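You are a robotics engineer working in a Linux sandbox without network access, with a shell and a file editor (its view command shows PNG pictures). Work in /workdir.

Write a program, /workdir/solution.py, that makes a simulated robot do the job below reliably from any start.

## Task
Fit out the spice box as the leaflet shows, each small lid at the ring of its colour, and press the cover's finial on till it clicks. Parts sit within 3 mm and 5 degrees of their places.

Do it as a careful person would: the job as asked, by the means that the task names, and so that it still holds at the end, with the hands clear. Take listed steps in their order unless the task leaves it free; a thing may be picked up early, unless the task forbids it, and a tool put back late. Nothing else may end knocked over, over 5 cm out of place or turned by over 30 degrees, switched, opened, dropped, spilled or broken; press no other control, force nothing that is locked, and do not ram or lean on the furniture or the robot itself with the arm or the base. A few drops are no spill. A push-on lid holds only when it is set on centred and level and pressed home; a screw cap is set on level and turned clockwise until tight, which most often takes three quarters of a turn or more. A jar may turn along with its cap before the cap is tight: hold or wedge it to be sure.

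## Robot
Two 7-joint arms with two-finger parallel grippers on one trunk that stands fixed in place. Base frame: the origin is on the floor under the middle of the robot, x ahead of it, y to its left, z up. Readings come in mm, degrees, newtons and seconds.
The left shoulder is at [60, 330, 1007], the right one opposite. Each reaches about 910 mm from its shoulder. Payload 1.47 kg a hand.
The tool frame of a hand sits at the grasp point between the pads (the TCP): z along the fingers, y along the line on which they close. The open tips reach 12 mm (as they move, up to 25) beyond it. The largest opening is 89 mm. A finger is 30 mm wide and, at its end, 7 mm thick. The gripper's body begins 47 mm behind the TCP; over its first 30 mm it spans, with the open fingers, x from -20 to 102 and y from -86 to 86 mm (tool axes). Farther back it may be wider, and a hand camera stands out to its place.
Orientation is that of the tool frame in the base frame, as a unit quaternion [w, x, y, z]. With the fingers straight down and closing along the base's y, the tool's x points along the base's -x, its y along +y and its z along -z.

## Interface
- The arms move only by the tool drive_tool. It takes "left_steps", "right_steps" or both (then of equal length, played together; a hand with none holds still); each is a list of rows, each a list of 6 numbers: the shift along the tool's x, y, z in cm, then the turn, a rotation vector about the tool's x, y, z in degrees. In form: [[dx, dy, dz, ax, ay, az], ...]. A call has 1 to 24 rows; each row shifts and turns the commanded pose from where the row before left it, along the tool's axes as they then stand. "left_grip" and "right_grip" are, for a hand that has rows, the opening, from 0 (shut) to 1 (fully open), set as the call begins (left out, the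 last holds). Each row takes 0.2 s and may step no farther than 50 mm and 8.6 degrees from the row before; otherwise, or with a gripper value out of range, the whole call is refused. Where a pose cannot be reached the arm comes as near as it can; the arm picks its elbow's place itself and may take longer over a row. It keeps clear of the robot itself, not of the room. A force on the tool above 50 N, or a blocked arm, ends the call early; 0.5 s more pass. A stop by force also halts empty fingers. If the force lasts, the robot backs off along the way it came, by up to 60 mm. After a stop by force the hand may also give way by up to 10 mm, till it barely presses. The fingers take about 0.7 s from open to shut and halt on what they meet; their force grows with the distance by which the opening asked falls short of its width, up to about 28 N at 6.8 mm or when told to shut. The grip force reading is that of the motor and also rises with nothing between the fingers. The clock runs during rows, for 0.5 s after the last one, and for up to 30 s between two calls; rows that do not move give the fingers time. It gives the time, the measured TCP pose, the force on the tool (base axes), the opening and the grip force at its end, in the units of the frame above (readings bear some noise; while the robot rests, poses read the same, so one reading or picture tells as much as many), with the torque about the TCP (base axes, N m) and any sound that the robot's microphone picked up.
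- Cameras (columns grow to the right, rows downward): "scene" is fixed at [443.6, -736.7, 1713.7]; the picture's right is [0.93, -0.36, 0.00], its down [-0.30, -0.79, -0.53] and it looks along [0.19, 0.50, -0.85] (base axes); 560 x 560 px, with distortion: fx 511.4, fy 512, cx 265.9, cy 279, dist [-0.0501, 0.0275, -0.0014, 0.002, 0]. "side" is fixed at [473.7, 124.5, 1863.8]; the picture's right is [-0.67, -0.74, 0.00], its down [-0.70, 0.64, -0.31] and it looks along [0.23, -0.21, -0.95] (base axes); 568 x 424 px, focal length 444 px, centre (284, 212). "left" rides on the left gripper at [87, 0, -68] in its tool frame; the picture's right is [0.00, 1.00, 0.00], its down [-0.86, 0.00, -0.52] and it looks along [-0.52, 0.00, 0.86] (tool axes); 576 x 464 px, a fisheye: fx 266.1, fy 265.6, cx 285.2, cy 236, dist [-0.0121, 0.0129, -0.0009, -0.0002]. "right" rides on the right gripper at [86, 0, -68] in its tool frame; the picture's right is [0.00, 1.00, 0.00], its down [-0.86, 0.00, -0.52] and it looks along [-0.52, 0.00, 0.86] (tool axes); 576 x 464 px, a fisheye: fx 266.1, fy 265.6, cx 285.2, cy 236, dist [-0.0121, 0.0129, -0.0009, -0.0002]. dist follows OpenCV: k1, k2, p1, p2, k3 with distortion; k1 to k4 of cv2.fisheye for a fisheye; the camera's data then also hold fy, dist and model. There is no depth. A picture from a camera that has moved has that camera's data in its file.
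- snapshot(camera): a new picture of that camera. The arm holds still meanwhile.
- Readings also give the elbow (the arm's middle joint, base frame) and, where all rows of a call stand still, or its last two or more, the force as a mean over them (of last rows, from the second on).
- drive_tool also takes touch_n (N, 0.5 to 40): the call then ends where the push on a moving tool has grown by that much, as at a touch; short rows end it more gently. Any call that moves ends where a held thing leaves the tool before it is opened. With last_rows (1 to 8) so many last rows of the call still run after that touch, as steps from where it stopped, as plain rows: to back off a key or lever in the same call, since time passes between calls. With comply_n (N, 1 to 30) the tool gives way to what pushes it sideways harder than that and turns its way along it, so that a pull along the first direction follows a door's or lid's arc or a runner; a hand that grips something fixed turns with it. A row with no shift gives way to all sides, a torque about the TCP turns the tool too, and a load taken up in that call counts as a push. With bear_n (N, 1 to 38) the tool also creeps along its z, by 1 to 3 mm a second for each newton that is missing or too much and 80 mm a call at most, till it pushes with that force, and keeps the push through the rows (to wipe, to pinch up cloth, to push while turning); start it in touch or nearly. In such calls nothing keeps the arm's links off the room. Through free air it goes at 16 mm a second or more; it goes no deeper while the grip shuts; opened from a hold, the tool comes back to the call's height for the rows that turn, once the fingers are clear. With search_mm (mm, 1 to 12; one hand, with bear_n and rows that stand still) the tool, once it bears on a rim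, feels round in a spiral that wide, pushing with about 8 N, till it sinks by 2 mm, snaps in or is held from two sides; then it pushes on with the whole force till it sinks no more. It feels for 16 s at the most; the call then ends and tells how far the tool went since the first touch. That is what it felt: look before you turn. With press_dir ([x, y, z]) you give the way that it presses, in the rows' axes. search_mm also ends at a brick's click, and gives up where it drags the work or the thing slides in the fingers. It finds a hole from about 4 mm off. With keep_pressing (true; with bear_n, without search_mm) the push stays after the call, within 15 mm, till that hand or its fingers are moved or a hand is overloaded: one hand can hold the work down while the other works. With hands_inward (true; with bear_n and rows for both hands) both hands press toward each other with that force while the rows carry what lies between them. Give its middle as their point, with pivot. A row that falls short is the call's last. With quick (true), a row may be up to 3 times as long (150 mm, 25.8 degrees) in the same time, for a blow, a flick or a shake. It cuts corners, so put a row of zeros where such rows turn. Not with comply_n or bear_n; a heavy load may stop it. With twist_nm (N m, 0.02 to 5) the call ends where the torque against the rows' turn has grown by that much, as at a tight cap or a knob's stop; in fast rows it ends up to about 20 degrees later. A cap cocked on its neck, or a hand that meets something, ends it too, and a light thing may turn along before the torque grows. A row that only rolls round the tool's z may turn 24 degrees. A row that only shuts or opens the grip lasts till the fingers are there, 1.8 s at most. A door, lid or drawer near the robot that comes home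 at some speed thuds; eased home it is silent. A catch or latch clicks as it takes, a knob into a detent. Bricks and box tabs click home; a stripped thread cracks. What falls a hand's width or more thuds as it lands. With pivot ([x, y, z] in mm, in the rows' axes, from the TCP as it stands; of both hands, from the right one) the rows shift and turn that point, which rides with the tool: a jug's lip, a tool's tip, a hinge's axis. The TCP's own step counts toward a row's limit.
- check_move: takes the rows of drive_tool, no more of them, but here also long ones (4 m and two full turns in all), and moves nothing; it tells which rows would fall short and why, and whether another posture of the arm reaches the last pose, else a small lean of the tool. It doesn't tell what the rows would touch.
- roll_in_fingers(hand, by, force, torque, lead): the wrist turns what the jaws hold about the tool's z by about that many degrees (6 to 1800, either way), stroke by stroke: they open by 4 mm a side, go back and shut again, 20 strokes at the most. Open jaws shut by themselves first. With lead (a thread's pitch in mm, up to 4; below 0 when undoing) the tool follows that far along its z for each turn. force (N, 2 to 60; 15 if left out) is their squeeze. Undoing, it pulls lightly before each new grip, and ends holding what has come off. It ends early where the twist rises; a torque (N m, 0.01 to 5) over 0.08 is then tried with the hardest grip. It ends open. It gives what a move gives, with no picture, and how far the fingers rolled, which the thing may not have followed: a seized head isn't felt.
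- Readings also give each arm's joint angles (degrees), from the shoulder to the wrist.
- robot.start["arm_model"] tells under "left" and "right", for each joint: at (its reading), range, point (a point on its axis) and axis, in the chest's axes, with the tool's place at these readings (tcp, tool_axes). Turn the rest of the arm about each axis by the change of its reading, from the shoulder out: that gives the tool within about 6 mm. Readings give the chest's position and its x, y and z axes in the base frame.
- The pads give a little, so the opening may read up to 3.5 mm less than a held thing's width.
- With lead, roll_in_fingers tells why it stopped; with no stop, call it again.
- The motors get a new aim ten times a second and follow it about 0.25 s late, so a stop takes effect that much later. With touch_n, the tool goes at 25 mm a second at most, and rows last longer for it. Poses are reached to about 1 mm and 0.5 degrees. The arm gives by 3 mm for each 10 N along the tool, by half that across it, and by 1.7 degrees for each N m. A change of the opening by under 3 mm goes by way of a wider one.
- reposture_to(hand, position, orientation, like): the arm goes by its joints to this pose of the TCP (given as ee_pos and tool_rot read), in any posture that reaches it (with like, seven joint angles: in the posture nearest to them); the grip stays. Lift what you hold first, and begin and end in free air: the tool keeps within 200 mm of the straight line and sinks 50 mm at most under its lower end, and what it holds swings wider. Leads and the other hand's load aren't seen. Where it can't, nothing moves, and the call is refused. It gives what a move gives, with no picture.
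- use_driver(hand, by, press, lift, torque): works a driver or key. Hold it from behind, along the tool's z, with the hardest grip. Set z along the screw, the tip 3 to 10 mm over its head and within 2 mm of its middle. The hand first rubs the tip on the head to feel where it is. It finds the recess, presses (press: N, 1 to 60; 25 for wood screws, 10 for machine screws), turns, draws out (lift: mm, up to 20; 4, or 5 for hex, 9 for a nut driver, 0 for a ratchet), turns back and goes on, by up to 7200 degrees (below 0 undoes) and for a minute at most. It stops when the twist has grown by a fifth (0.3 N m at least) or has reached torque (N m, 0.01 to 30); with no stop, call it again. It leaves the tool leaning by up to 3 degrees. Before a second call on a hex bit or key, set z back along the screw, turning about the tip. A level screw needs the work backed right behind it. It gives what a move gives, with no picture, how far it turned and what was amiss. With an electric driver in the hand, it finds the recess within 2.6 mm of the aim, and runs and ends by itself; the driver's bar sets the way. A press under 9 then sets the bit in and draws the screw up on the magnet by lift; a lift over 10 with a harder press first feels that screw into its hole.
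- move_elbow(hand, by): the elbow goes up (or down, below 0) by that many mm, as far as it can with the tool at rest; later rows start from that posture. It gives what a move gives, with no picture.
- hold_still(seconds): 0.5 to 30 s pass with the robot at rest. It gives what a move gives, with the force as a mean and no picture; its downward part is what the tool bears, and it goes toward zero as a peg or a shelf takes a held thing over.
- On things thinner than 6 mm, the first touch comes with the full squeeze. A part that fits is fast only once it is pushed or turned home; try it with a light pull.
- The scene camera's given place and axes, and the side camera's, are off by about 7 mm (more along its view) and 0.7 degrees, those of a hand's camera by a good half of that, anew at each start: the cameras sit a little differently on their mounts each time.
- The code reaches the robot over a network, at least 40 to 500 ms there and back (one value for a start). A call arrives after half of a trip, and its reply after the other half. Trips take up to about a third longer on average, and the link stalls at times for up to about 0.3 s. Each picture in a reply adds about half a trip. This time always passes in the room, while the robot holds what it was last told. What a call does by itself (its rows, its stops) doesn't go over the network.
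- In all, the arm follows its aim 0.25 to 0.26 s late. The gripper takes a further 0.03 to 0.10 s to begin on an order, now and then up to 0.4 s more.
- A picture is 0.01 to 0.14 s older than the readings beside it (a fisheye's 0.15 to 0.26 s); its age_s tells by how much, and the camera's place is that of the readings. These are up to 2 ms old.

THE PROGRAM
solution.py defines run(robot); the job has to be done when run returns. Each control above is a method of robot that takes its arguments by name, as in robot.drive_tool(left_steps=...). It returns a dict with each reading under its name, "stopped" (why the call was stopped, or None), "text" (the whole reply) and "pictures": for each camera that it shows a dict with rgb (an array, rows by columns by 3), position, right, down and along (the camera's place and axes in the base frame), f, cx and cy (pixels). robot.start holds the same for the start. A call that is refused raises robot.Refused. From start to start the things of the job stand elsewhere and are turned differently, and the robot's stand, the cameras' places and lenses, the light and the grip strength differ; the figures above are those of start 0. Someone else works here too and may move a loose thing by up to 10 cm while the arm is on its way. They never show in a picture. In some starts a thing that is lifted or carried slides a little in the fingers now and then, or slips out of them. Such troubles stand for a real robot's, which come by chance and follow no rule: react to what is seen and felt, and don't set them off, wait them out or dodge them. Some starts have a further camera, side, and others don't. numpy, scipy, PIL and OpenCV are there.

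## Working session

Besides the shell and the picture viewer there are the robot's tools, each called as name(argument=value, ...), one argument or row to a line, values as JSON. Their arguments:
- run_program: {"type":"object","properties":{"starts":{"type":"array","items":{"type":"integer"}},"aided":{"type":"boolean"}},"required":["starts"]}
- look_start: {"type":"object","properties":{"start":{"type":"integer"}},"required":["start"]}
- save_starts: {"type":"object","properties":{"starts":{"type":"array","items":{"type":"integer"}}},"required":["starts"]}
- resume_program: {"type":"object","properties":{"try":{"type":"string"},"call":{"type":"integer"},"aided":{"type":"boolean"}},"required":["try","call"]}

Start 0 reads:
clock: 0.0
left_ee_pos: [435.3, 157.7, 1008.4]
left_tool_rot: [0.0, 0.0, 1.0, 0.0]
left_force: [0.1, 0.7, 0.8]
left_moment: [-0.01, -0.04, 0.02]
left_opening: 88.8
left_grip_force: 0.0
left_joint angles: [39.5, -12.6, -13.6, 123.0, -3.2, 69.3, -152.7]
left_elbow: [58.8, 351.1, 1303.9]
right_ee_pos: [450.4, -222.6, 999.8]
right_tool_rot: [0.0, 0.001, 1.0, 0.0]
right_force: [-0.2, -0.7, 0.1]
right_moment: [-0.01, 0.03, 0.03]
right_opening: 88.9
right_grip_force: 0.1
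right_joint angles: [89.4, -33.5, -61.1, 124.0, -29.9, 75.8, -139.0]
right_elbow: [105.8, -468.9, 1262.0]
chest position: [-0.0, -0.0, 1007.0]
chest axes: [[1.0, -0.0004, 0.0], [0.0004, 1.0, 0.0], [0.0, 0.0, 1.0]]
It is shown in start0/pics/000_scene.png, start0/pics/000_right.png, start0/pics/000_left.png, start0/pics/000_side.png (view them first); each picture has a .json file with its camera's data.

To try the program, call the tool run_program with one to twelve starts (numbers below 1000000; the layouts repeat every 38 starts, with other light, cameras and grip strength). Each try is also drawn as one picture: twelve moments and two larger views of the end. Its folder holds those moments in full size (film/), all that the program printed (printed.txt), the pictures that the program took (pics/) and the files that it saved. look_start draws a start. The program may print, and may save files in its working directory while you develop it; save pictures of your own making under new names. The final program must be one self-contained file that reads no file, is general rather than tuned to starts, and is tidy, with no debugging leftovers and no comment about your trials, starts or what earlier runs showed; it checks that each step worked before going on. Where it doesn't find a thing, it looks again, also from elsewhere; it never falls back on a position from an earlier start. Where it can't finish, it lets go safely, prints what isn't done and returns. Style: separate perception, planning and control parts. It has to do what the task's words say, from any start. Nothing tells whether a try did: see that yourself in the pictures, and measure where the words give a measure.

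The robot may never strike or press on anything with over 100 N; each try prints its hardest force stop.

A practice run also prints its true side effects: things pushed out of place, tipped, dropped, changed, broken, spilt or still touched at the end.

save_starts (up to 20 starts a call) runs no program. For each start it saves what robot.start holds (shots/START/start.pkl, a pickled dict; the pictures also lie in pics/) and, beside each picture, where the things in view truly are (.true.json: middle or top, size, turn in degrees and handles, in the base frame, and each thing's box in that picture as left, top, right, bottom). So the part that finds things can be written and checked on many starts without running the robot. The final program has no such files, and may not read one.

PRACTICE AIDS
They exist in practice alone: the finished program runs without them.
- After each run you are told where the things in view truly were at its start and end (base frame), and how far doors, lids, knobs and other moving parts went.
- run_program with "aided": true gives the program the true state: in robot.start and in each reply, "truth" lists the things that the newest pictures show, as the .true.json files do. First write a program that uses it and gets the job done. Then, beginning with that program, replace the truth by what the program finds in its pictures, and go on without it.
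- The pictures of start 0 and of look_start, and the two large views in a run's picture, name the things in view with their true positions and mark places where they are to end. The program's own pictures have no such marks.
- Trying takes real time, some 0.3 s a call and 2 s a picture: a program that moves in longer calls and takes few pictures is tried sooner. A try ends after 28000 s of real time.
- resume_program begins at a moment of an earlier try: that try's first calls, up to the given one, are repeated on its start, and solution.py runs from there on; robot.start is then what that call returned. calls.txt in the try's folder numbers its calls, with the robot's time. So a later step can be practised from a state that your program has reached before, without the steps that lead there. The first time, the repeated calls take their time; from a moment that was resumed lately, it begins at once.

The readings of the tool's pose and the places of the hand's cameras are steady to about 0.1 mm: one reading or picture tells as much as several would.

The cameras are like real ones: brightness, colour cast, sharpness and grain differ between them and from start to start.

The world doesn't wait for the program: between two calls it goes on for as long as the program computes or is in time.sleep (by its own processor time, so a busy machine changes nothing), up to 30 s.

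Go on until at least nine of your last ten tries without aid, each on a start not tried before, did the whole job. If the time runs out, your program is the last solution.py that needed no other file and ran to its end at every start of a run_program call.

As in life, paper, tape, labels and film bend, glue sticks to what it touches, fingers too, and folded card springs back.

```bash
cd /workdir; ls -laR . | head -50; for f in start0/pics/*.json; do echo $f; cat $f; echo; done; nproc; free -g; python3 -c "import sys, cv2, scipy, numpy; print(sys.version, cv2.__version__, scipy.__version__, numpy.__version__)"
```

```text
.:
total 16
drwxr-xr-x  4 agent agent 4096 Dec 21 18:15 .
drwxr-xr-x 22 root  root  4096 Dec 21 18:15 ..
drwxr-xr-x  2 agent agent 4096 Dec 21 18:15 pics
drwxr-xr-x  3 agent agent 4096 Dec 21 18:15 start0

./pics:
total 8
drwxr-xr-x 2 agent agent 4096 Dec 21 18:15 .
drwxr-xr-x 4 agent agent 4096 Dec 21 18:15 ..

./start0:
total 12
drwxr-xr-x 3 agent agent 4096 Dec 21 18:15 .
drwxr-xr-x 4 agent agent 4096 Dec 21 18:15 ..
drwxr-xr-x 2 agent agent 4096 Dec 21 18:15 pics

./start0/pics:
total 1468
drwxr-xr-x 2 agent agent   4096 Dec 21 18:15 .
drwxr-xr-x 3 agent agent   4096 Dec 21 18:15 ..
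-rw-r--r-- 1 agent agent    270 Jan  1  1970 000_left.json
-rw-r--r-- 1 agent agent 354806 Jan  1  1970 000_left.png
-rw-r--r-- 1 agent agent    273 Jan  1  1970 000_right.json
-rw-r--r-- 1 agent agent 326749 Jan  1  1970 000_right.png
-rw-r--r-- 1 agent agent    274 Jan  1  1970 000_scene.json
-rw-r--r-- 1 agent agent 441837 Jan  1  1970 000_scene.png
-rw-r--r-- 1 agent agent    194 Jan  1  1970 000_side.json
-rw-r--r-- 1 agent agent 351777 Jan  1  1970 000_side.png
start0/pics/000_left.json
{"position": [348.2, 157.4, 1077.0], "right": [0.0013, 1.0, 0.0006], "down": [0.856, -0.0014, 0.5169], "along": [0.5169, -0.0002, -0.856], "f": 266.1, "cx": 285.2, "cy": 236.0, "fy": 265.6, "dist": [-0.0121, 0.0129, -0.0009, -0.0002], "model": "fisheye", "age_s": 0.181}
start0/pics/000_right.json
{"position": [362.6, -223.1, 1068.2], "right": [0.0016, 1.0, 0.0006], "down": [0.8559, -0.0017, 0.5171], "along": [0.5171, -0.0003, -0.8559], "f": 266.1, "cx": 285.2, "cy": 236.0, "fy": 265.6, "dist": [-0.0121, 0.0129, -0.0009, -0.0002], "model": "fisheye", "age_s": 0.195}
start0/pics/000_scene.json
{"position": [443.6, -736.7, 1713.7], "right": [0.9342, -0.3568, 0.0], "down": [-0.3024, -0.7916, -0.5309], "along": [0.1894, 0.496, -0.8474], "f": 511.4, "cx": 265.9, "cy": 279.0, "fy": 512.0, "dist": [-0.0501, 0.0275, -0.0014, 0.002, 0], "model": "radial", "age_s": 0.093}
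start0/pics/000_side.json
{"position": [473.7, 124.5, 1863.8], "right": [-0.6729, -0.7397, 0.0], "down": [-0.7024, 0.639, -0.3136], "along": [0.232, -0.211, -0.9495], "f": 443.5, "cx": 284.0, "cy": 212.0, "age_s": 0.101}
2
               total        used        free      shared  buff/cache   available
Mem:               3           0           3           0           0           3
Swap:              0           0           0
3.13.15 (main, Aug  5 2026, 12:25:43) [GCC 15.3.0] 4.12.0 1.16.1 2.3.5
```

View /workdir/start0/pics/000_scene.png

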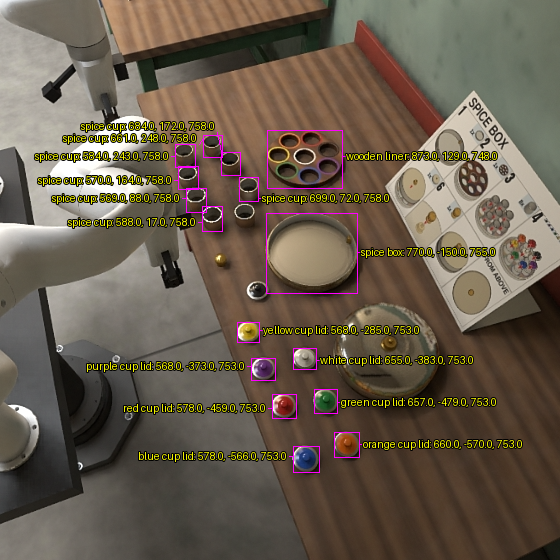

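View /workdir/start0/pics/000_right.png

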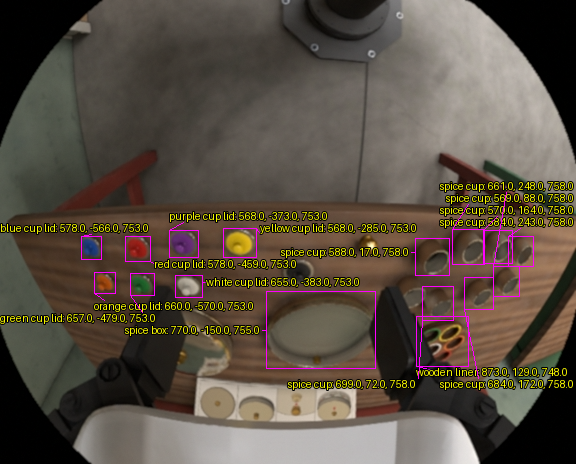

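View /workdir/start0/pics/000_left.png

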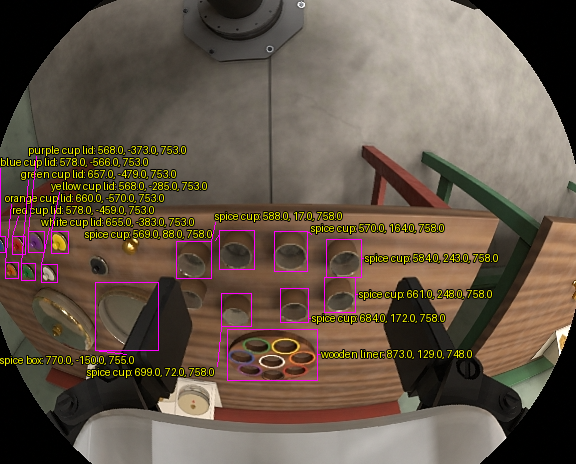

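View /workdir/start0/pics/000_side.png

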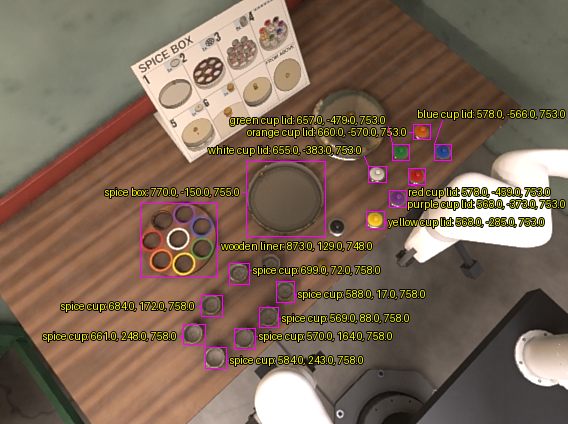

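save_starts(
  starts=[0,1,2,3,4,5,6,7,8,9,10,11,12,13,14,15,16,17,18,19],
)

```text
shots/0: start.pkl, pics/000_scene.true.json, pics/000_right.true.json, pics/000_left.true.json, pics/000_side.true.json
shots/1: start.pkl, pics/000_scene.true.json, pics/000_right.true.json, pics/000_left.true.json, pics/000_side.true.json
shots/2: start.pkl, pics/000_scene.true.json, pics/000_right.true.json, pics/000_left.true.json, pics/000_side.true.json
shots/3: start.pkl, pics/000_scene.true.json, pics/000_right.true.json, pics/000_left.true.json, pics/000_side.true.json
shots/4: start.pkl, pics/000_scene.true.json, pics/000_right.true.json, pics/000_left.true.json, pics/000_side.true.json
shots/5: start.pkl, pics/000_scene.true.json, pics/000_right.true.json, pics/000_left.true.json, pics/000_side.true.json
shots/6: start.pkl, pics/000_scene.true.json, pics/000_right.true.json, pics/000_left.true.json, pics/000_side.true.json
shots/7: start.pkl, pics/000_scene.true.json, pics/000_right.true.json, pics/000_left.true.json, pics/000_side.true.json
shots/8: start.pkl, pics/000_scene.true.json, pics/000_right.true.json, pics/000_left.true.json, pics/000_side.true.json
shots/9: start.pkl, pics/000_scene.true.json, pics/000_right.true.json, pics/000_left.true.json, pics/000_side.true.json
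shots/10: start.pkl, pics/000_scene.true.json, pics/000_right.true.json, pics/000_left.true.json, pics/000_side.true.json
shots/11: start.pkl, pics/000_scene.true.json, pics/000_right.true.json, pics/000_left.true.json, pics/000_side.true.json
shots/12: start.pkl, pics/000_scene.true.json, pics/000_right.true.json, pics/000_left.true.json, pics/000_side.true.json
shots/13: start.pkl, pics/000_scene.true.json, pics/000_right.true.json, pics/000_left.true.json, pics/000_side.true.json
shots/14: start.pkl, pics/000_scene.true.json, pics/000_right.true.json, pics/000_left.true.json, pics/000_side.true.json
shots/15: start.pkl, pics/000_scene.true.json, pics/000_right.true.json, pics/000_left.true.json, pics/000_side.true.json
shots/16: start.pkl, pics/000_scene.true.json, pics/000_right.true.json, pics/000_left.true.json, pics/000_side.true.json
shots/17: start.pkl, pics/000_scene.true.json, pics/000_right.true.json, pics/000_left.true.json, pics/000_side.true.json
shots/18: start.pkl, pics/000_scene.true.json, pics/000_right.true.json, pics/000_left.true.json, pics/000_side.true.json
shots/19: start.pkl, pics/000_scene.true.json, pics/000_right.true.json, pics/000_left.true.json, pics/000_side.true.json
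```

```bash
cd /workdir; ls -R shots/0 shots/1 pics | head -60; cat shots/0/pics/000_scene.true.json; echo; python3 -c "
import pickle
d=pickle.load(open('shots/0/start.pkl','rb'))
for k,v in d.items():
    if k=='pictures':
        for c,p in v.items(): print(c,{a:(b if a!='rgb' else b.shape) for a,b in p.items()})
    else: print(k,':',v)
"
```

```text
pics:

shots/0:
pics
start.pkl

shots/0/pics:
000_left.json
000_left.png
000_left.true.json
000_right.json
000_right.png
000_right.true.json
000_scene.json
000_scene.png
000_scene.true.json
000_side.json
000_side.png
000_side.true.json

shots/1:
pics
start.pkl

shots/1/pics:
000_left.json
000_left.png
000_left.true.json
000_right.json
000_right.png
000_right.true.json
000_scene.json
000_scene.png
000_scene.true.json
000_side.json
000_side.png
000_side.true.json
{"time_s": 0.0, "things": [{"name": "spice box", "centre": [770.0, -150.0, 755.0], "size": [209.0, 209.0, 30.0], "yaw": -90.0, "tilt": 0, "foot_top_z": [740.0, 770.0], "box": [266, 213, 357, 293]}, {"name": "wooden liner", "centre": [873.0, 129.0, 748.0], "size": [194.0, 193.0, 16.0], "yaw": -64.0, "tilt": 0, "foot_top_z": [740.0, 756.0], "box": [267, 130, 342, 188]}, {"name": "spice cup", "centre": [584.0, 243.0, 758.0], "size": [46.0, 46.0, 36.0], "yaw": -67.0, "tilt": 0, "foot_top_z": [740.0, 776.0], "box": [175, 144, 195, 167]}, {"name": "white cup lid", "centre": [655.0, -383.0, 753.0], "size": [47.0, 47.0, 26.0], "yaw": -85.0, "tilt": 0, "foot_top_z": [740.0, 765.0], "box": [293, 348, 316, 369]}, {"name": "spice cup", "centre": [570.0, 164.0, 758.0], "size": [46.0, 46.0, 36.0], "yaw": -79.0, "tilt": 0, "foot_top_z": [740.0, 776.0], "box": [178, 166, 198, 189]}, {"name": "red cup lid", "centre": [578.0, -459.0, 753.0], "size": [47.0, 47.0, 26.0], "yaw": -105.0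, "tilt": 0, "foot_top_z": [740.0, 765.0], "box": [272, 394, 296, 418]}, {"name": "spice cup", "centre": [569.0, 88.0, 758.0], "size": [46.0, 46.0, 36.0], "yaw": -95.0, "tilt": 0, "foot_top_z": [740.0, 776.0], "box": [186, 188, 206, 212]}, {"name": "orange cup lid", "centre": [660.0, -570.0, 753.0], "size": [47.0, 47.0, 26.0], "yaw": -93.0, "tilt": 0, "foot_top_z": [740.0, 765.0], "box": [334, 432, 359, 457]}, {"name": "spice cup", "centre": [588.0, 17.0, 758.0], "size": [46.0, 46.0, 36.0], "yaw": -87.0, "tilt": 0, "foot_top_z": [740.0, 776.0], "box": [202, 206, 222, 231]}, {"name": "yellow cup lid", "centre": [568.0, -285.0, 753.0], "size": [47.0, 47.0, 26.0], "yaw": -93.0, "tilt": 0, "foot_top_z": [740.0, 765.0], "box": [237, 322, 259, 342]}, {"name": "spice cup", "centre": [661.0, 248.0, 758.0], "size": [46.0, 46.0, 36.0], "yaw": -91.0, "tilt": 0, "foot_top_z": [740.0, 776.0], "box": [203, 135, 222, 157]}, {"name": "green cup lid", "centre": [657.0, -479.0, 753.0], "size": [47.0, 47.0, 26.0], "yaw": -80.0, "tilt": 0, "foot_top_z": [740.0, 765.0], "box": [314, 389, 337, 413]}, {"name": "spice cup", "centre": [684.0, 172.0, 758.0], "size": [46.0, 46.0, 36.0], "yaw": -112.0, "tilt": 0, "foot_top_z": [740.0, 776.0], "box": [221, 152, 240, 175]}, {"name": "blue cup lid", "centre": [578.0, -566.0, 753.0], "size": [47.0, 47.0, 26.0], "yaw": -62.0, "tilt": 0, "foot_top_z": [740.0, 765.0], "box": [293, 446, 319, 472]}, {"name": "spice cup", "centre": [699.0, 72.0, 758.0], "size": [46.0, 46.0, 36.0], "yaw": -74.0, "tilt": 0, "foot_top_z": [740.0, 776.0], "box": [239, 177, 258, 201]}, {"name": "purple cup lid", "centre": [568.0, -373.0, 753.0], "size": [47.0, 47.0, 26.0], "yaw": -93.0, "tilt": 0, "foot_top_z": [740.0, 765.0], "box": [251, 358, 275, 380]}]}
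stopped : None
text : clock: 0.0
left_ee_pos: [435.3, 157.7, 1008.4]
left_tool_rot: [0.0, 0.0, 1.0, 0.0]
left_force: [0.1, 0.7, 0.8]
left_moment: [-0.01, -0.04, 0.02]
left_opening: 88.8
left_grip_force: 0.0
left_joint angles: [39.5, -12.6, -13.6, 123.0, -3.2, 69.3, -152.7]
left_elbow: [58.8, 351.1, 1303.9]
right_ee_pos: [450.4, -222.6, 999.8]
right_tool_rot: [0.0, 0.001, 1.0, 0.0]
right_force: [-0.2, -0.7, 0.1]
right_moment: [-0.01, 0.03, 0.03]
right_opening: 88.9
right_grip_force: 0.1
right_joint angles: [89.4, -33.5, -61.1, 124.0, -29.9, 75.8, -139.0]
right_elbow: [105.8, -468.9, 1262.0]
chest position: [-0.0, -0.0, 1007.0]
chest axes: [[1.0, -0.0004, 0.0], [0.0004, 1.0, 0.0], [0.0, 0.0, 1.0]]
clock : 0.0
left_ee_pos : [435.3, 157.7, 1008.4]
left_tool_rot : [0.0, 0.0, 1.0, 0.0]
left_force : [0.1, 0.7, 0.8]
left_moment : [-0.01, -0.04, 0.02]
left_opening : 88.8
left_grip_force : 0.0
left_joint angles : [39.5, -12.6, -13.6, 123.0, -3.2, 69.3, -152.7]
left_elbow : [58.8, 351.1, 1303.9]
right_ee_pos : [450.4, -222.6, 999.8]
right_tool_rot : [0.0, 0.001, 1.0, 0.0]
right_force : [-0.2, -0.7, 0.1]
right_moment : [-0.01, 0.03, 0.03]
right_opening : 88.9
right_grip_force : 0.1
right_joint angles : [89.4, -33.5, -61.1, 124.0, -29.9, 75.8, -139.0]
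right_elbow : [105.8, -468.9, 1262.0]
chest position : [-0.0, -0.0, 1007.0]
chest axes : [[1.0, -0.0004, 0.0], [0.0004, 1.0, 0.0], [0.0, 0.0, 1.0]]
scene {'position': array([ 443.6, -736.7, 1713.7]), 'right': array([ 0.9342, -0.3568,  0.    ]), 'down': array([-0.3024, -0.7916, -0.5309]), 'along': array([ 0.1894,  0.496 , -0.8474]), 'f': 511.4, 'cx': 265.9, 'cy': 279.0, 'fy': 512.0, 'dist': array([-0.0501,  0.0275, -0.0014,  0.002 ,  0.    ]), 'model': 'radial', 'age_s': 0.093, 'rgb': (560, 560, 3)}
right {'position': array([ 362.6, -223.1, 1068.2]), 'right': array([1.6e-03, 1.0e+00, 6.0e-04]), 'down': array([ 0.8559, -0.0017,  0.5171]), 'along': array([ 5.171e-01, -3.000e-04, -8.559e-01]), 'f': 266.1, 'cx': 285.2, 'cy': 236.0, 'fy': 265.6, 'dist': array([-0.0121,  0.0129, -0.0009, -0.0002]), 'model': 'fisheye', 'age_s': 0.195, 'rgb': (464, 576, 3)}
left {'position': array([ 348.2,  157.4, 1077. ]), 'right': array([1.3e-03, 1.0e+00, 6.0e-04]), 'down': array([ 0.856 , -0.0014,  0.5169]), 'along': array([ 5.169e-01, -2.000e-04, -8.560e-01]), 'f': 266.1, 'cx': 285.2, 'cy': 236.0, 'fy': 265.6, 'dist': array([-0.0121,  0.0129, -0.0009, -0.0002]), 'model': 'fisheye', 'age_s': 0.181, 'rgb': (464, 576, 3)}
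side {'position': array([ 473.7,  124.5, 1863.8]), 'right': array([-0.6729, -0.7397,  0.    ]), 'down': array([-0.7024,  0.639 , -0.3136]), 'along': array([ 0.232 , -0.211 , -0.9495]), 'f': 443.5, 'cx': 284.0, 'cy': 212.0, 'age_s': 0.101, 'rgb': (424, 568, 3)}
arm_model : {'left': {'at': [39.54, -12.63, -13.61, 123.03, -3.16, 69.29, -152.65], 'range': [[-175.0, 175.0], [-116.0, 118.0], [-175.0, 175.0], [-3.0, 181.0], [-175.0, 175.0], [-95.0, 178.0], [-175.0, 175.0]], 'point': [[60.0, 330.0, 0.0], [60.0, 330.0, 0.0], [10.6, 370.8, 285.9], [56.9, 348.6, 297.1], [367.7, 192.6, 248.3], [367.7, 192.6, 248.3], [435.1, 157.6, 151.3]], 'axis': [[0.0, 0.0, -1.0], [0.6366, 0.7712, 0.0], [0.1686, -0.1391, -0.9758], [0.4417, 0.8957, -0.0514], [-0.8307, 0.4299, 0.3537], [0.4596, 0.8881, 0.0001], [0.0001, -0.0001, 1.0]], 'slides': [False, False, False, False, False, False, False], 'tcp': [435.1, 157.7, 1.5], 'tool_axes': [[-1.0, 0.0003, 0.0001], [0.0003, 1.0, 0.0001], [-0.0001, 0.0001, -1.0]]}, 'right': {'at': [89.41, -33.51, -61.11, 124.0, -29.9, 75.81, -139.03], 'range': [[-175.0, 175.0], [-116.0, 118.0], [-175.0, 175.0], [-3.0, 181.0], [-175.0, 175.0], [-95.0, 178.0], [-175.0, 175.0]], 'point': [[60.0, -330.0, 0.0], [60.0, -330.0, 0.0], [58.3, -491.7, 244.3], [104.5, -471.1, 258.3], [393.1, -271.9, 239.4], [393.1, -271.9, 239.4], [450.5, -222.1, 142.4]], 'axis': [[0.0, 0.0, 1.0], [-0.9999, 0.0102, 0.0], [-0.0057, -0.552, 0.8338], [-0.4756, 0.735, 0.4833], [0.7324, 0.6352, -0.2453], [-0.6552, 0.7555, 0.0002], [-0.0002, 0.0, -1.0]], 'slides': [False, False, False, False, False, False, False], 'tcp': [450.5, -222.1, -7.4], 'tool_axes': [[-1.0, 0.0006, 0.0002], [0.0006, 1.0, 0.0], [-0.0002, 0.0, -1.0]]}}
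```

save_starts(
  starts=[20,21,22,23,24,25,26,27,28,29,30,31,32,33,34,35,36,37],
)

```text
shots/20: start.pkl, pics/000_scene.true.json, pics/000_right.true.json, pics/000_left.true.json, pics/000_side.true.json
shots/21: start.pkl, pics/000_scene.true.json, pics/000_right.true.json, pics/000_left.true.json, pics/000_side.true.json
shots/22: start.pkl, pics/000_scene.true.json, pics/000_right.true.json, pics/000_left.true.json, pics/000_side.true.json
shots/23: start.pkl, pics/000_scene.true.json, pics/000_right.true.json, pics/000_left.true.json, pics/000_side.true.json
shots/24: start.pkl, pics/000_scene.true.json, pics/000_right.true.json, pics/000_left.true.json, pics/000_side.true.json
shots/25: start.pkl, pics/000_scene.true.json, pics/000_right.true.json, pics/000_left.true.json, pics/000_side.true.json
shots/26: start.pkl, pics/000_scene.true.json, pics/000_right.true.json, pics/000_left.true.json, pics/000_side.true.json
shots/27: start.pkl, pics/000_scene.true.json, pics/000_right.true.json, pics/000_left.true.json, pics/000_side.true.json
shots/28: start.pkl, pics/000_scene.true.json, pics/000_right.true.json, pics/000_left.true.json, pics/000_side.true.json
shots/29: start.pkl, pics/000_scene.true.json, pics/000_right.true.json, pics/000_left.true.json, pics/000_side.true.json
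shots/30: start.pkl, pics/000_scene.true.json, pics/000_right.true.json, pics/000_left.true.json, pics/000_side.true.json
shots/31: start.pkl, pics/000_scene.true.json, pics/000_right.true.json, pics/000_left.true.json, pics/000_side.true.json
shots/32: start.pkl, pics/000_scene.true.json, pics/000_right.true.json, pics/000_left.true.json, pics/000_side.true.json
shots/33: start.pkl, pics/000_scene.true.json, pics/000_right.true.json, pics/000_left.true.json, pics/000_side.true.json
shots/34: start.pkl, pics/000_scene.true.json, pics/000_right.true.json, pics/000_left.true.json, pics/000_side.true.json
shots/35: start.pkl, pics/000_scene.true.json, pics/000_right.true.json, pics/000_left.true.json, pics/000_side.true.json
shots/36: start.pkl, pics/000_scene.true.json, pics/000_right.true.json, pics/000_left.true.json, pics/000_side.true.json
shots/37: start.pkl, pics/000_scene.true.json, pics/000_right.true.json, pics/000_left.true.json, pics/000_side.true.json
```

```bash
cd /workdir; mkdir -p v; cat > crop.py <<'E'
import sys,cv2
# crop.py in out x0 y0 x1 y1 scale
a=sys.argv
im=cv2.imread(a[1]); x0,y0,x1,y1=map(int,a[3:7]); s=float(a[7])
cv2.imwrite(a[2],cv2.resize(im[y0:y1,x0:x1],None,fx=s,fy=s,interpolation=cv2.INTER_CUBIC))
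E
python3 crop.py shots/0/pics/000_scene.png v/a.png 150 70 560 490 2.6
python3 crop.py shots/0/pics/000_scene.png v/b.png 375 80 560 340 5
python3 crop.py shots/0/pics/000_side.png v/c.png 120 0 330 170 6

```

```text
(no output)
```

View /workdir/v/a.png

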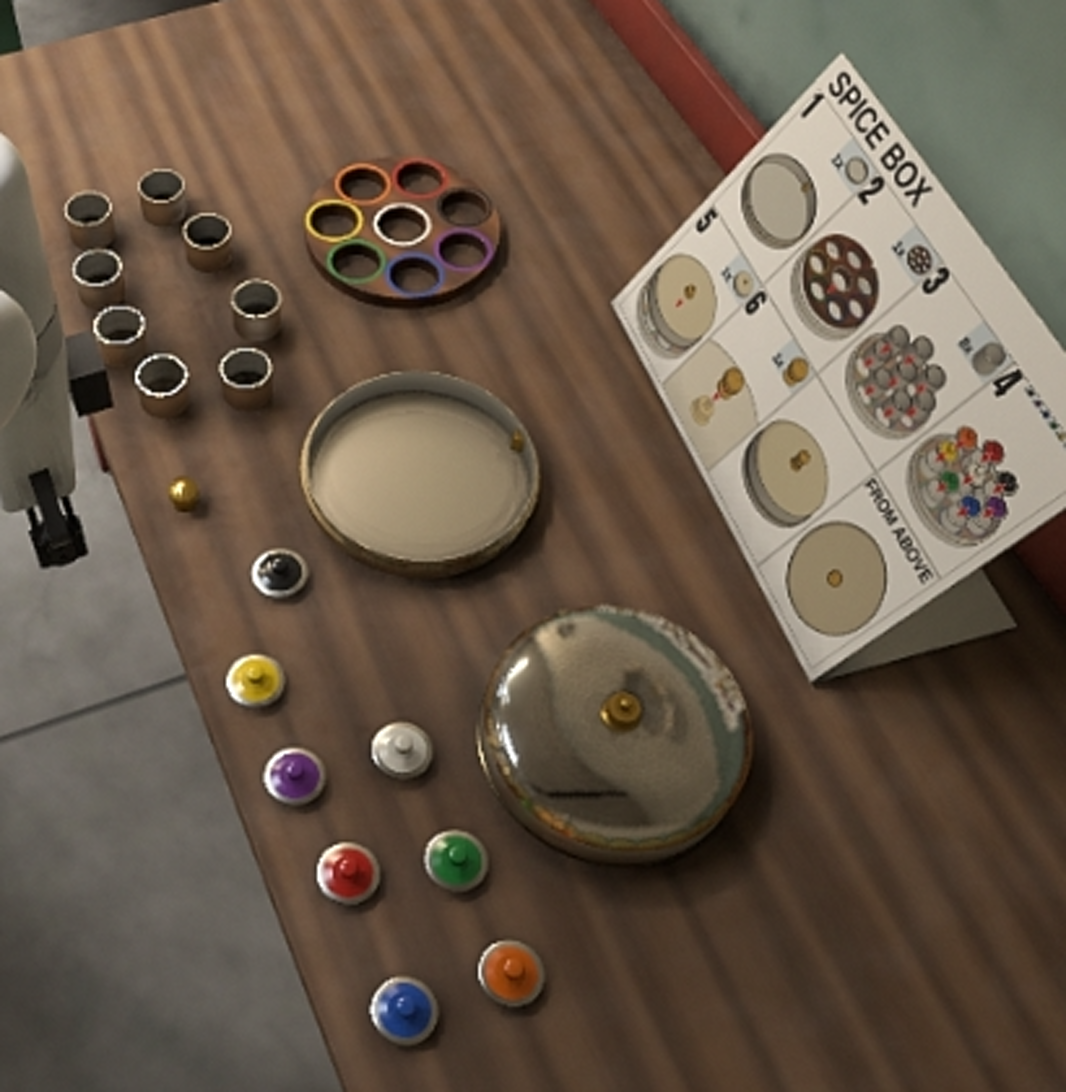

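View /workdir/v/b.png

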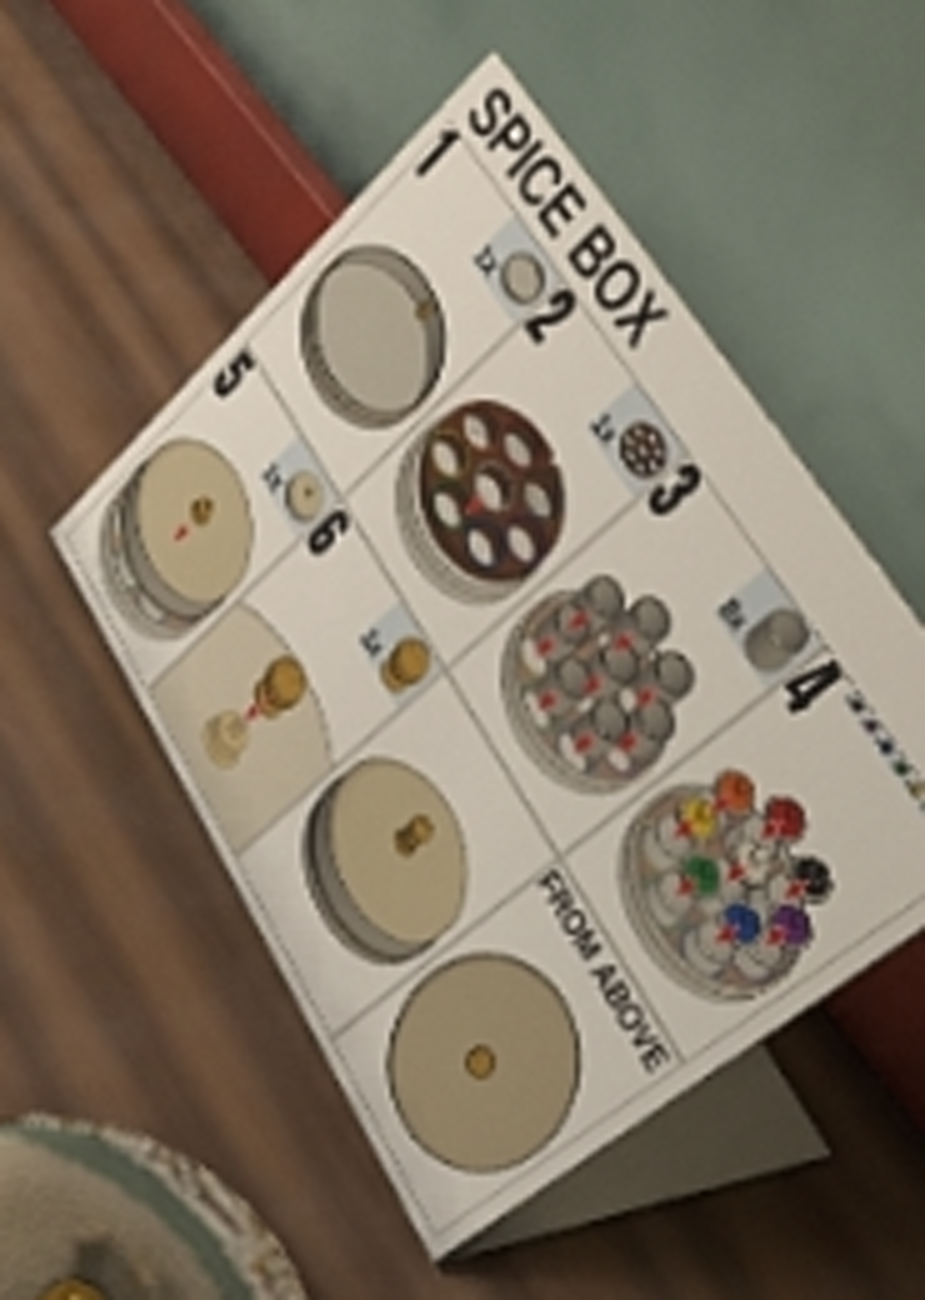

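View /workdir/v/c.png

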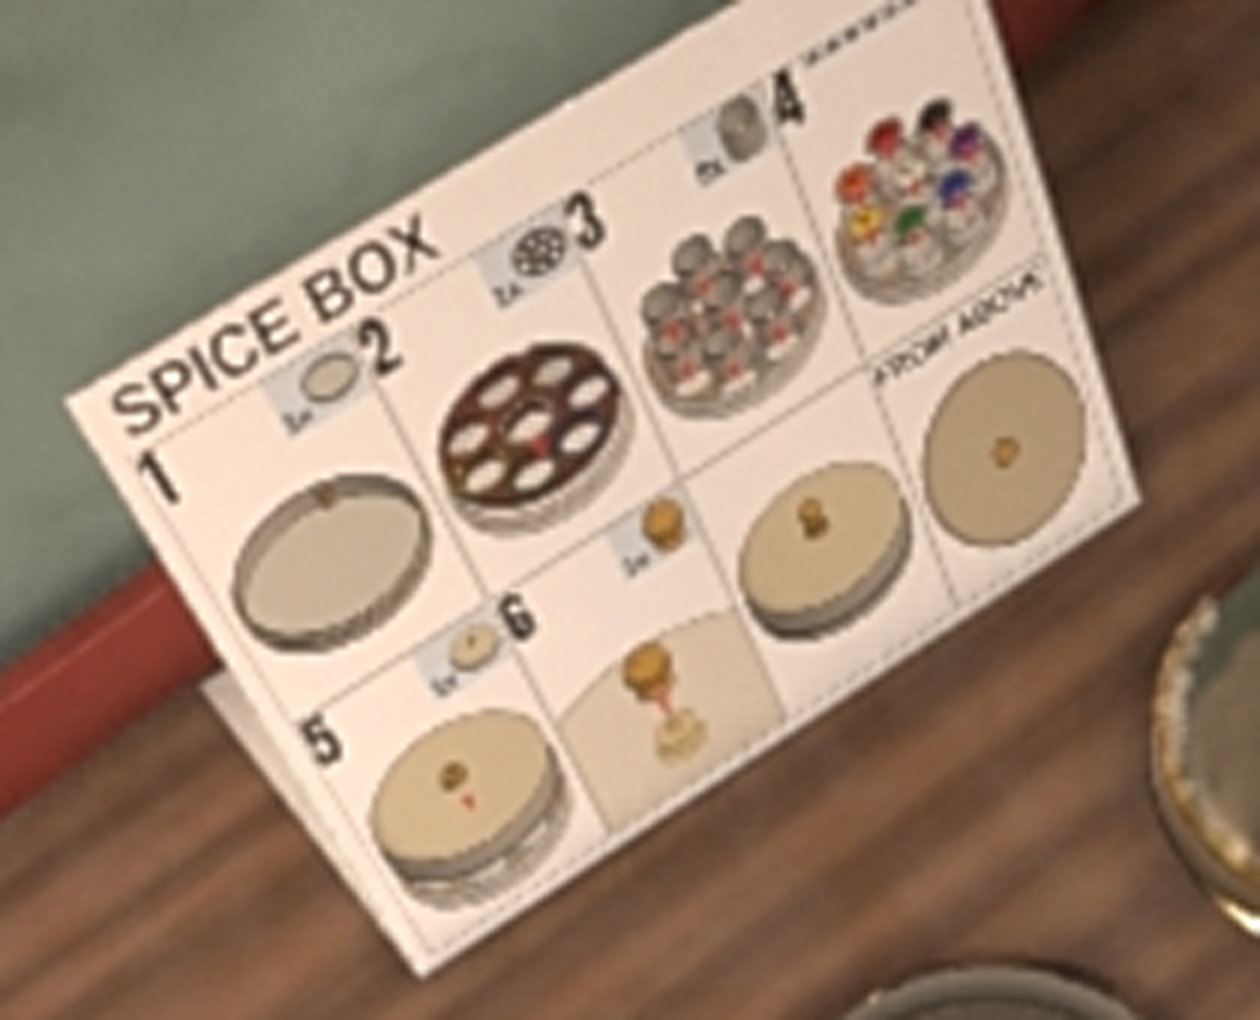

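```bash
cd /workdir; cat > mont.py <<'E'
import cv2,numpy as np,sys
def mont(ims,cols,size=None):
    h=max(i.shape[0] for i in ims); w=max(i.shape[1] for i in ims)
    rows=(len(ims)+cols-1)//cols
    o=np.zeros((rows*h,cols*w,3),np.uint8)
    for k,i in enumerate(ims):
        o[k//cols*h:k//cols*h+i.shape[0],k%cols*w:k%cols*w+i.shape[1]]=i
    return o
E
python3 -c "
from mont import *
for g in range(0,38,9):
    ims=[]
    for s in range(g,min(38,g+9)):
        im=cv2.imread(f'shots/{s}/pics/000_scene.png'); cv2.putText(im,str(s),(5,25),0,0.9,(0,255,255),2); ims.append(im)
    cv2.imwrite(f'v/m{g}.png',mont(ims,3))
"
python3 -c "
import json,glob,collections
for s in range(38):
    T={}
    for c in ['scene','side','left','right']:
        try: d=json.load(open(f'shots/{s}/pics/000_{c}.true.json'))
        except: continue
        for t in d['things']: T[(t['name'],tuple(t['centre']))]=t
    cnt=collections.Counter(k[0] for k in T)
    print(s,len(T),[ (k[0],t['centre'],t['size'],t['yaw']) for k,t in T.items() if 'cup' not in k[0]], 'cups',cnt['spice cup'], {tuple(t['size']) for k,t in T.items() if 'cup' in k[0]}, [k[0].split()[0] for k in T if 'lid' in k[0]])
"

```

```text
0 16 [('spice box', [770.0, -150.0, 755.0], [209.0, 209.0, 30.0], -90.0), ('wooden liner', [873.0, 129.0, 748.0], [194.0, 193.0, 16.0], -64.0)] cups 7 {(47.0, 47.0, 26.0), (46.0, 46.0, 36.0)} ['white', 'red', 'orange', 'yellow', 'green', 'blue', 'purple']
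1 16 [('spice box', [770.0, -150.0, 755.0], [209.0, 209.0, 30.0], -90.0), ('wooden liner', [845.0, 168.0, 748.0], [194.0, 193.0, 16.0], -77.0)] cups 7 {(47.0, 47.0, 26.0), (46.0, 46.0, 36.0)} ['white', 'red', 'orange', 'yellow', 'green', 'blue', 'purple']
2 16 [('spice box', [777.0, -150.0, 755.0], [209.0, 209.0, 30.0], -91.0), ('wooden liner', [805.0, 124.0, 748.0], [194.0, 193.0, 16.0], -65.0)] cups 7 {(47.0, 47.0, 26.0), (46.0, 46.0, 36.0)} ['white', 'red', 'orange', 'yellow', 'green', 'blue', 'purple']
3 16 [('spice box', [770.0, -150.0, 755.0], [209.0, 209.0, 30.0], -90.0), ('wooden liner', [832.0, 108.0, 748.0], [194.0, 193.0, 16.0], -73.0)] cups 7 {(47.0, 47.0, 26.0), (46.0, 46.0, 36.0)} ['white', 'red', 'orange', 'yellow', 'green', 'blue', 'purple']
4 16 [('spice box', [792.0, -149.0, 755.0], [209.0, 209.0, 30.0], -92.0), ('wooden liner', [887.0, 147.0, 748.0], [194.0, 193.0, 16.0], -38.0)] cups 7 {(47.0, 47.0, 26.0), (46.0, 46.0, 36.0)} ['white', 'red', 'orange', 'yellow', 'green', 'blue', 'purple']
5 16 [('spice box', [770.0, -153.0, 755.0], [209.0, 209.0, 30.0], -91.0), ('wooden liner', [805.0, 124.0, 748.0], [194.0, 193.0, 16.0], -65.0)] cups 7 {(47.0, 47.0, 26.0), (46.0, 46.0, 36.0)} ['white', 'red', 'orange', 'yellow', 'green', 'blue', 'purple']
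6 16 [('spice box', [770.0, -150.0, 755.0], [209.0, 209.0, 30.0], -90.0), ('wooden liner', [815.0, 147.0, 748.0], [194.0, 193.0, 16.0], -56.0)] cups 7 {(47.0, 47.0, 26.0), (46.0, 46.0, 36.0)} ['white', 'red', 'orange', 'yellow', 'green', 'blue', 'purple']
7 16 [('spice box', [770.0, -150.0, 755.0], [209.0, 209.0, 30.0], -90.0), ('wooden liner', [805.0, 124.0, 748.0], [194.0, 193.0, 16.0], -65.0)] cups 7 {(47.0, 47.0, 26.0), (46.0, 46.0, 36.0)} ['white', 'red', 'orange', 'yellow', 'green', 'blue', 'purple']
8 16 [('spice box', [770.0, -150.0, 755.0], [209.0, 209.0, 30.0], -90.0), ('wooden liner', [833.0, 139.0, 748.0], [194.0, 193.0, 16.0], -71.0)] cups 7 {(47.0, 47.0, 26.0), (46.0, 46.0, 36.0)} ['white', 'red', 'orange', 'yellow', 'green', 'blue', 'purple']
9 16 [('spice box', [777.0, -148.0, 755.0], [209.0, 209.0, 30.0], -89.0), ('wooden liner', [848.0, 121.0, 748.0], [194.0, 193.0, 16.0], -60.0)] cups 7 {(47.0, 47.0, 26.0), (46.0, 46.0, 36.0)} ['white', 'red', 'orange', 'yellow', 'green', 'blue', 'purple']
10 16 [('spice box', [749.0, -154.0, 755.0], [209.0, 209.0, 30.0], -90.0), ('wooden liner', [839.0, 90.0, 748.0], [194.0, 193.0, 16.0], -75.0)] cups 7 {(47.0, 47.0, 26.0), (46.0, 46.0, 36.0)} ['white', 'red', 'orange', 'yellow', 'green', 'blue', 'purple']
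11 16 [('spice box', [770.0, -150.0, 755.0], [209.0, 209.0, 30.0], -90.0), ('wooden liner', [806.0, 122.0, 748.0], [194.0, 193.0, 16.0], -65.0)] cups 7 {(47.0, 47.0, 26.0), (46.0, 46.0, 36.0)} ['white', 'red', 'orange', 'yellow', 'green', 'blue', 'purple']
12 16 [('spice box', [770.0, -150.0, 755.0], [209.0, 209.0, 30.0], -90.0), ('wooden liner', [831.0, 157.0, 748.0], [194.0, 193.0, 16.0], -65.0)] cups 7 {(47.0, 47.0, 26.0), (46.0, 46.0, 36.0)} ['white', 'red', 'orange', 'yellow', 'green', 'blue', 'purple']
13 16 [('spice box', [807.0, -150.0, 755.0], [209.0, 209.0, 30.0], -89.0), ('wooden liner', [857.0, 130.0, 748.0], [194.0, 193.0, 16.0], -73.0)] cups 7 {(47.0, 47.0, 26.0), (46.0, 46.0, 36.0)} ['white', 'red', 'orange', 'yellow', 'green', 'blue', 'purple']
14 16 [('spice box', [770.0, -150.0, 755.0], [209.0, 209.0, 30.0], -90.0), ('wooden liner', [849.0, 140.0, 748.0], [194.0, 193.0, 16.0], -77.0)] cups 7 {(47.0, 47.0, 26.0), (46.0, 46.0, 36.0)} ['white', 'red', 'orange', 'yellow', 'green', 'blue', 'purple']
15 16 [('spice box', [756.0, -151.0, 755.0], [209.0, 209.0, 30.0], -90.0), ('wooden liner', [821.0, 117.0, 748.0], [194.0, 193.0, 16.0], -65.0)] cups 7 {(47.0, 47.0, 26.0), (46.0, 46.0, 36.0)} ['white', 'red', 'orange', 'yellow', 'green', 'blue', 'purple']
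16 16 [('spice box', [770.0, -150.0, 755.0], [209.0, 209.0, 30.0], -90.0), ('wooden liner', [818.0, 121.0, 748.0], [194.0, 193.0, 16.0], -69.0)] cups 7 {(47.0, 47.0, 26.0), (46.0, 46.0, 36.0)} ['white', 'red', 'orange', 'yellow', 'green', 'blue', 'purple']
17 16 [('spice box', [770.0, -150.0, 755.0], [209.0, 209.0, 30.0], -90.0), ('wooden liner', [812.0, 112.0, 748.0], [194.0, 193.0, 16.0], -68.0)] cups 7 {(47.0, 47.0, 26.0), (46.0, 46.0, 36.0)} ['white', 'red', 'orange', 'yellow', 'green', 'blue', 'purple']
18 16 [('spice box', [731.0, -150.0, 755.0], [209.0, 209.0, 30.0], -91.0), ('wooden liner', [859.0, 151.0, 748.0], [194.0, 193.0, 16.0], -85.0)] cups 7 {(47.0, 47.0, 26.0), (46.0, 46.0, 36.0)} ['white', 'red', 'orange', 'yellow', 'green', 'blue', 'purple']
19 16 [('spice box', [770.0, -150.0, 755.0], [209.0, 209.0, 30.0], -90.0), ('wooden liner', [833.0, 142.0, 748.0], [194.0, 193.0, 16.0], -61.0)] cups 7 {(47.0, 47.0, 26.0), (46.0, 46.0, 36.0)} ['white', 'red', 'orange', 'yellow', 'green', 'blue', 'purple']
20 16 [('spice box', [819.0, -137.0, 755.0], [209.0, 209.0, 30.0], -83.0), ('wooden liner', [819.0, 149.0, 748.0], [194.0, 193.0, 16.0], -52.0)] cups 7 {(47.0, 47.0, 26.0), (46.0, 46.0, 36.0)} ['white', 'red', 'orange', 'yellow', 'green', 'blue', 'purple']
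21 16 [('spice box', [769.0, -150.0, 755.0], [209.0, 209.0, 30.0], -93.0), ('wooden liner', [849.0, 116.0, 748.0], [194.0, 193.0, 16.0], -79.0)] cups 7 {(47.0, 47.0, 26.0), (46.0, 46.0, 36.0)} ['white', 'red', 'orange', 'yellow', 'green', 'blue', 'purple']
22 16 [('spice box', [768.0, -151.0, 755.0], [209.0, 209.0, 30.0], -92.0), ('wooden liner', [816.0, 148.0, 748.0], [194.0, 193.0, 16.0], -57.0)] cups 7 {(47.0, 47.0, 26.0), (46.0, 46.0, 36.0)} ['white', 'red', 'orange', 'yellow', 'green', 'blue', 'purple']
23 16 [('spice box', [770.0, -150.0, 755.0], [209.0, 209.0, 30.0], -90.0), ('wooden liner', [817.0, 137.0, 748.0], [194.0, 193.0, 16.0], -65.0)] cups 7 {(47.0, 47.0, 26.0), (46.0, 46.0, 36.0)} ['white', 'red', 'orange', 'yellow', 'green', 'blue', 'purple']
24 16 [('spice box', [813.0, -148.0, 755.0], [209.0, 209.0, 30.0], -92.0), ('wooden liner', [805.0, 124.0, 748.0], [194.0, 193.0, 16.0], -65.0)] cups 7 {(47.0, 47.0, 26.0), (46.0, 46.0, 36.0)} ['white', 'red', 'orange', 'yellow', 'green', 'blue', 'purple']
25 16 [('spice box', [815.0, -154.0, 755.0], [209.0, 209.0, 30.0], -87.0), ('wooden liner', [839.0, 150.0, 748.0], [194.0, 193.0, 16.0], -70.0)] cups 7 {(47.0, 47.0, 26.0), (46.0, 46.0, 36.0)} ['white', 'red', 'orange', 'yellow', 'green', 'blue', 'purple']
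26 16 [('spice box', [770.0, -150.0, 755.0], [209.0, 209.0, 30.0], -90.0), ('wooden liner', [834.0, 106.0, 748.0], [194.0, 193.0, 16.0], -63.0)] cups 7 {(47.0, 47.0, 26.0), (46.0, 46.0, 36.0)} ['white', 'red', 'orange', 'yellow', 'green', 'blue', 'purple']
27 16 [('spice box', [754.0, -152.0, 755.0], [209.0, 209.0, 30.0], -89.0), ('wooden liner', [814.0, 142.0, 748.0], [194.0, 193.0, 16.0], -66.0)] cups 7 {(47.0, 47.0, 26.0), (46.0, 46.0, 36.0)} ['white', 'red', 'orange', 'yellow', 'green', 'blue', 'purple']
28 16 [('spice box', [819.0, -154.0, 755.0], [209.0, 209.0, 30.0], -92.0), ('wooden liner', [835.0, 146.0, 748.0], [194.0, 193.0, 16.0], -62.0)] cups 7 {(47.0, 47.0, 26.0), (46.0, 46.0, 36.0)} ['white', 'red', 'orange', 'yellow', 'green', 'blue', 'purple']
29 16 [('spice box', [770.0, -150.0, 755.0], [209.0, 209.0, 30.0], -90.0), ('wooden liner', [851.0, 164.0, 748.0], [194.0, 193.0, 16.0], -58.0)] cups 7 {(47.0, 47.0, 26.0), (46.0, 46.0, 36.0)} ['white', 'red', 'orange', 'yellow', 'green', 'blue', 'purple']
30 16 [('spice box', [797.0, -150.0, 755.0], [209.0, 209.0, 30.0], -88.0), ('wooden liner', [833.0, 121.0, 748.0], [194.0, 193.0, 16.0], -70.0)] cups 7 {(47.0, 47.0, 26.0), (46.0, 46.0, 36.0)} ['white', 'red', 'orange', 'yellow', 'green', 'blue', 'purple']
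31 16 [('spice box', [744.0, -148.0, 755.0], [209.0, 209.0, 30.0], -92.0), ('wooden liner', [863.0, 131.0, 748.0], [194.0, 193.0, 16.0], -69.0)] cups 7 {(47.0, 47.0, 26.0), (46.0, 46.0, 36.0)} ['white', 'red', 'orange', 'yellow', 'green', 'blue', 'purple']
32 16 [('spice box', [814.0, -145.0, 755.0], [209.0, 209.0, 30.0], -85.0), ('wooden liner', [837.0, 112.0, 748.0], [194.0, 193.0, 16.0], -66.0)] cups 7 {(47.0, 47.0, 26.0), (46.0, 46.0, 36.0)} ['white', 'red', 'orange', 'yellow', 'green', 'blue', 'purple']
33 16 [('spice box', [770.0, -150.0, 755.0], [209.0, 209.0, 30.0], -90.0), ('wooden liner', [805.0, 124.0, 748.0], [194.0, 193.0, 16.0], -65.0)] cups 7 {(47.0, 47.0, 26.0), (46.0, 46.0, 36.0)} ['white', 'red', 'orange', 'yellow', 'green', 'blue', 'purple']
34 16 [('spice box', [745.0, -149.0, 755.0], [209.0, 209.0, 30.0], -88.0), ('wooden liner', [850.0, 126.0, 748.0], [194.0, 193.0, 16.0], -88.0)] cups 7 {(47.0, 47.0, 26.0), (46.0, 46.0, 36.0)} ['white', 'red', 'orange', 'yellow', 'green', 'blue', 'purple']
35 16 [('spice box', [811.0, -146.0, 755.0], [209.0, 209.0, 30.0], -94.0), ('wooden liner', [859.0, 96.0, 748.0], [194.0, 193.0, 16.0], -82.0)] cups 7 {(47.0, 47.0, 26.0), (46.0, 46.0, 36.0)} ['white', 'red', 'orange', 'yellow', 'green', 'blue', 'purple']
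36 16 [('spice box', [770.0, -150.0, 755.0], [209.0, 209.0, 30.0], -90.0), ('wooden liner', [863.0, 154.0, 748.0], [194.0, 193.0, 16.0], -65.0)] cups 7 {(47.0, 47.0, 26.0), (46.0, 46.0, 36.0)} ['white', 'red', 'orange', 'yellow', 'green', 'blue', 'purple']
37 16 [('spice box', [782.0, -153.0, 755.0], [209.0, 209.0, 30.0], -89.0), ('wooden liner', [827.0, 144.0, 748.0], [194.0, 193.0, 16.0], -66.0)] cups 7 {(47.0, 47.0, 26.0), (46.0, 46.0, 36.0)} ['white', 'red', 'orange', 'yellow', 'green', 'blue', 'purple']
```

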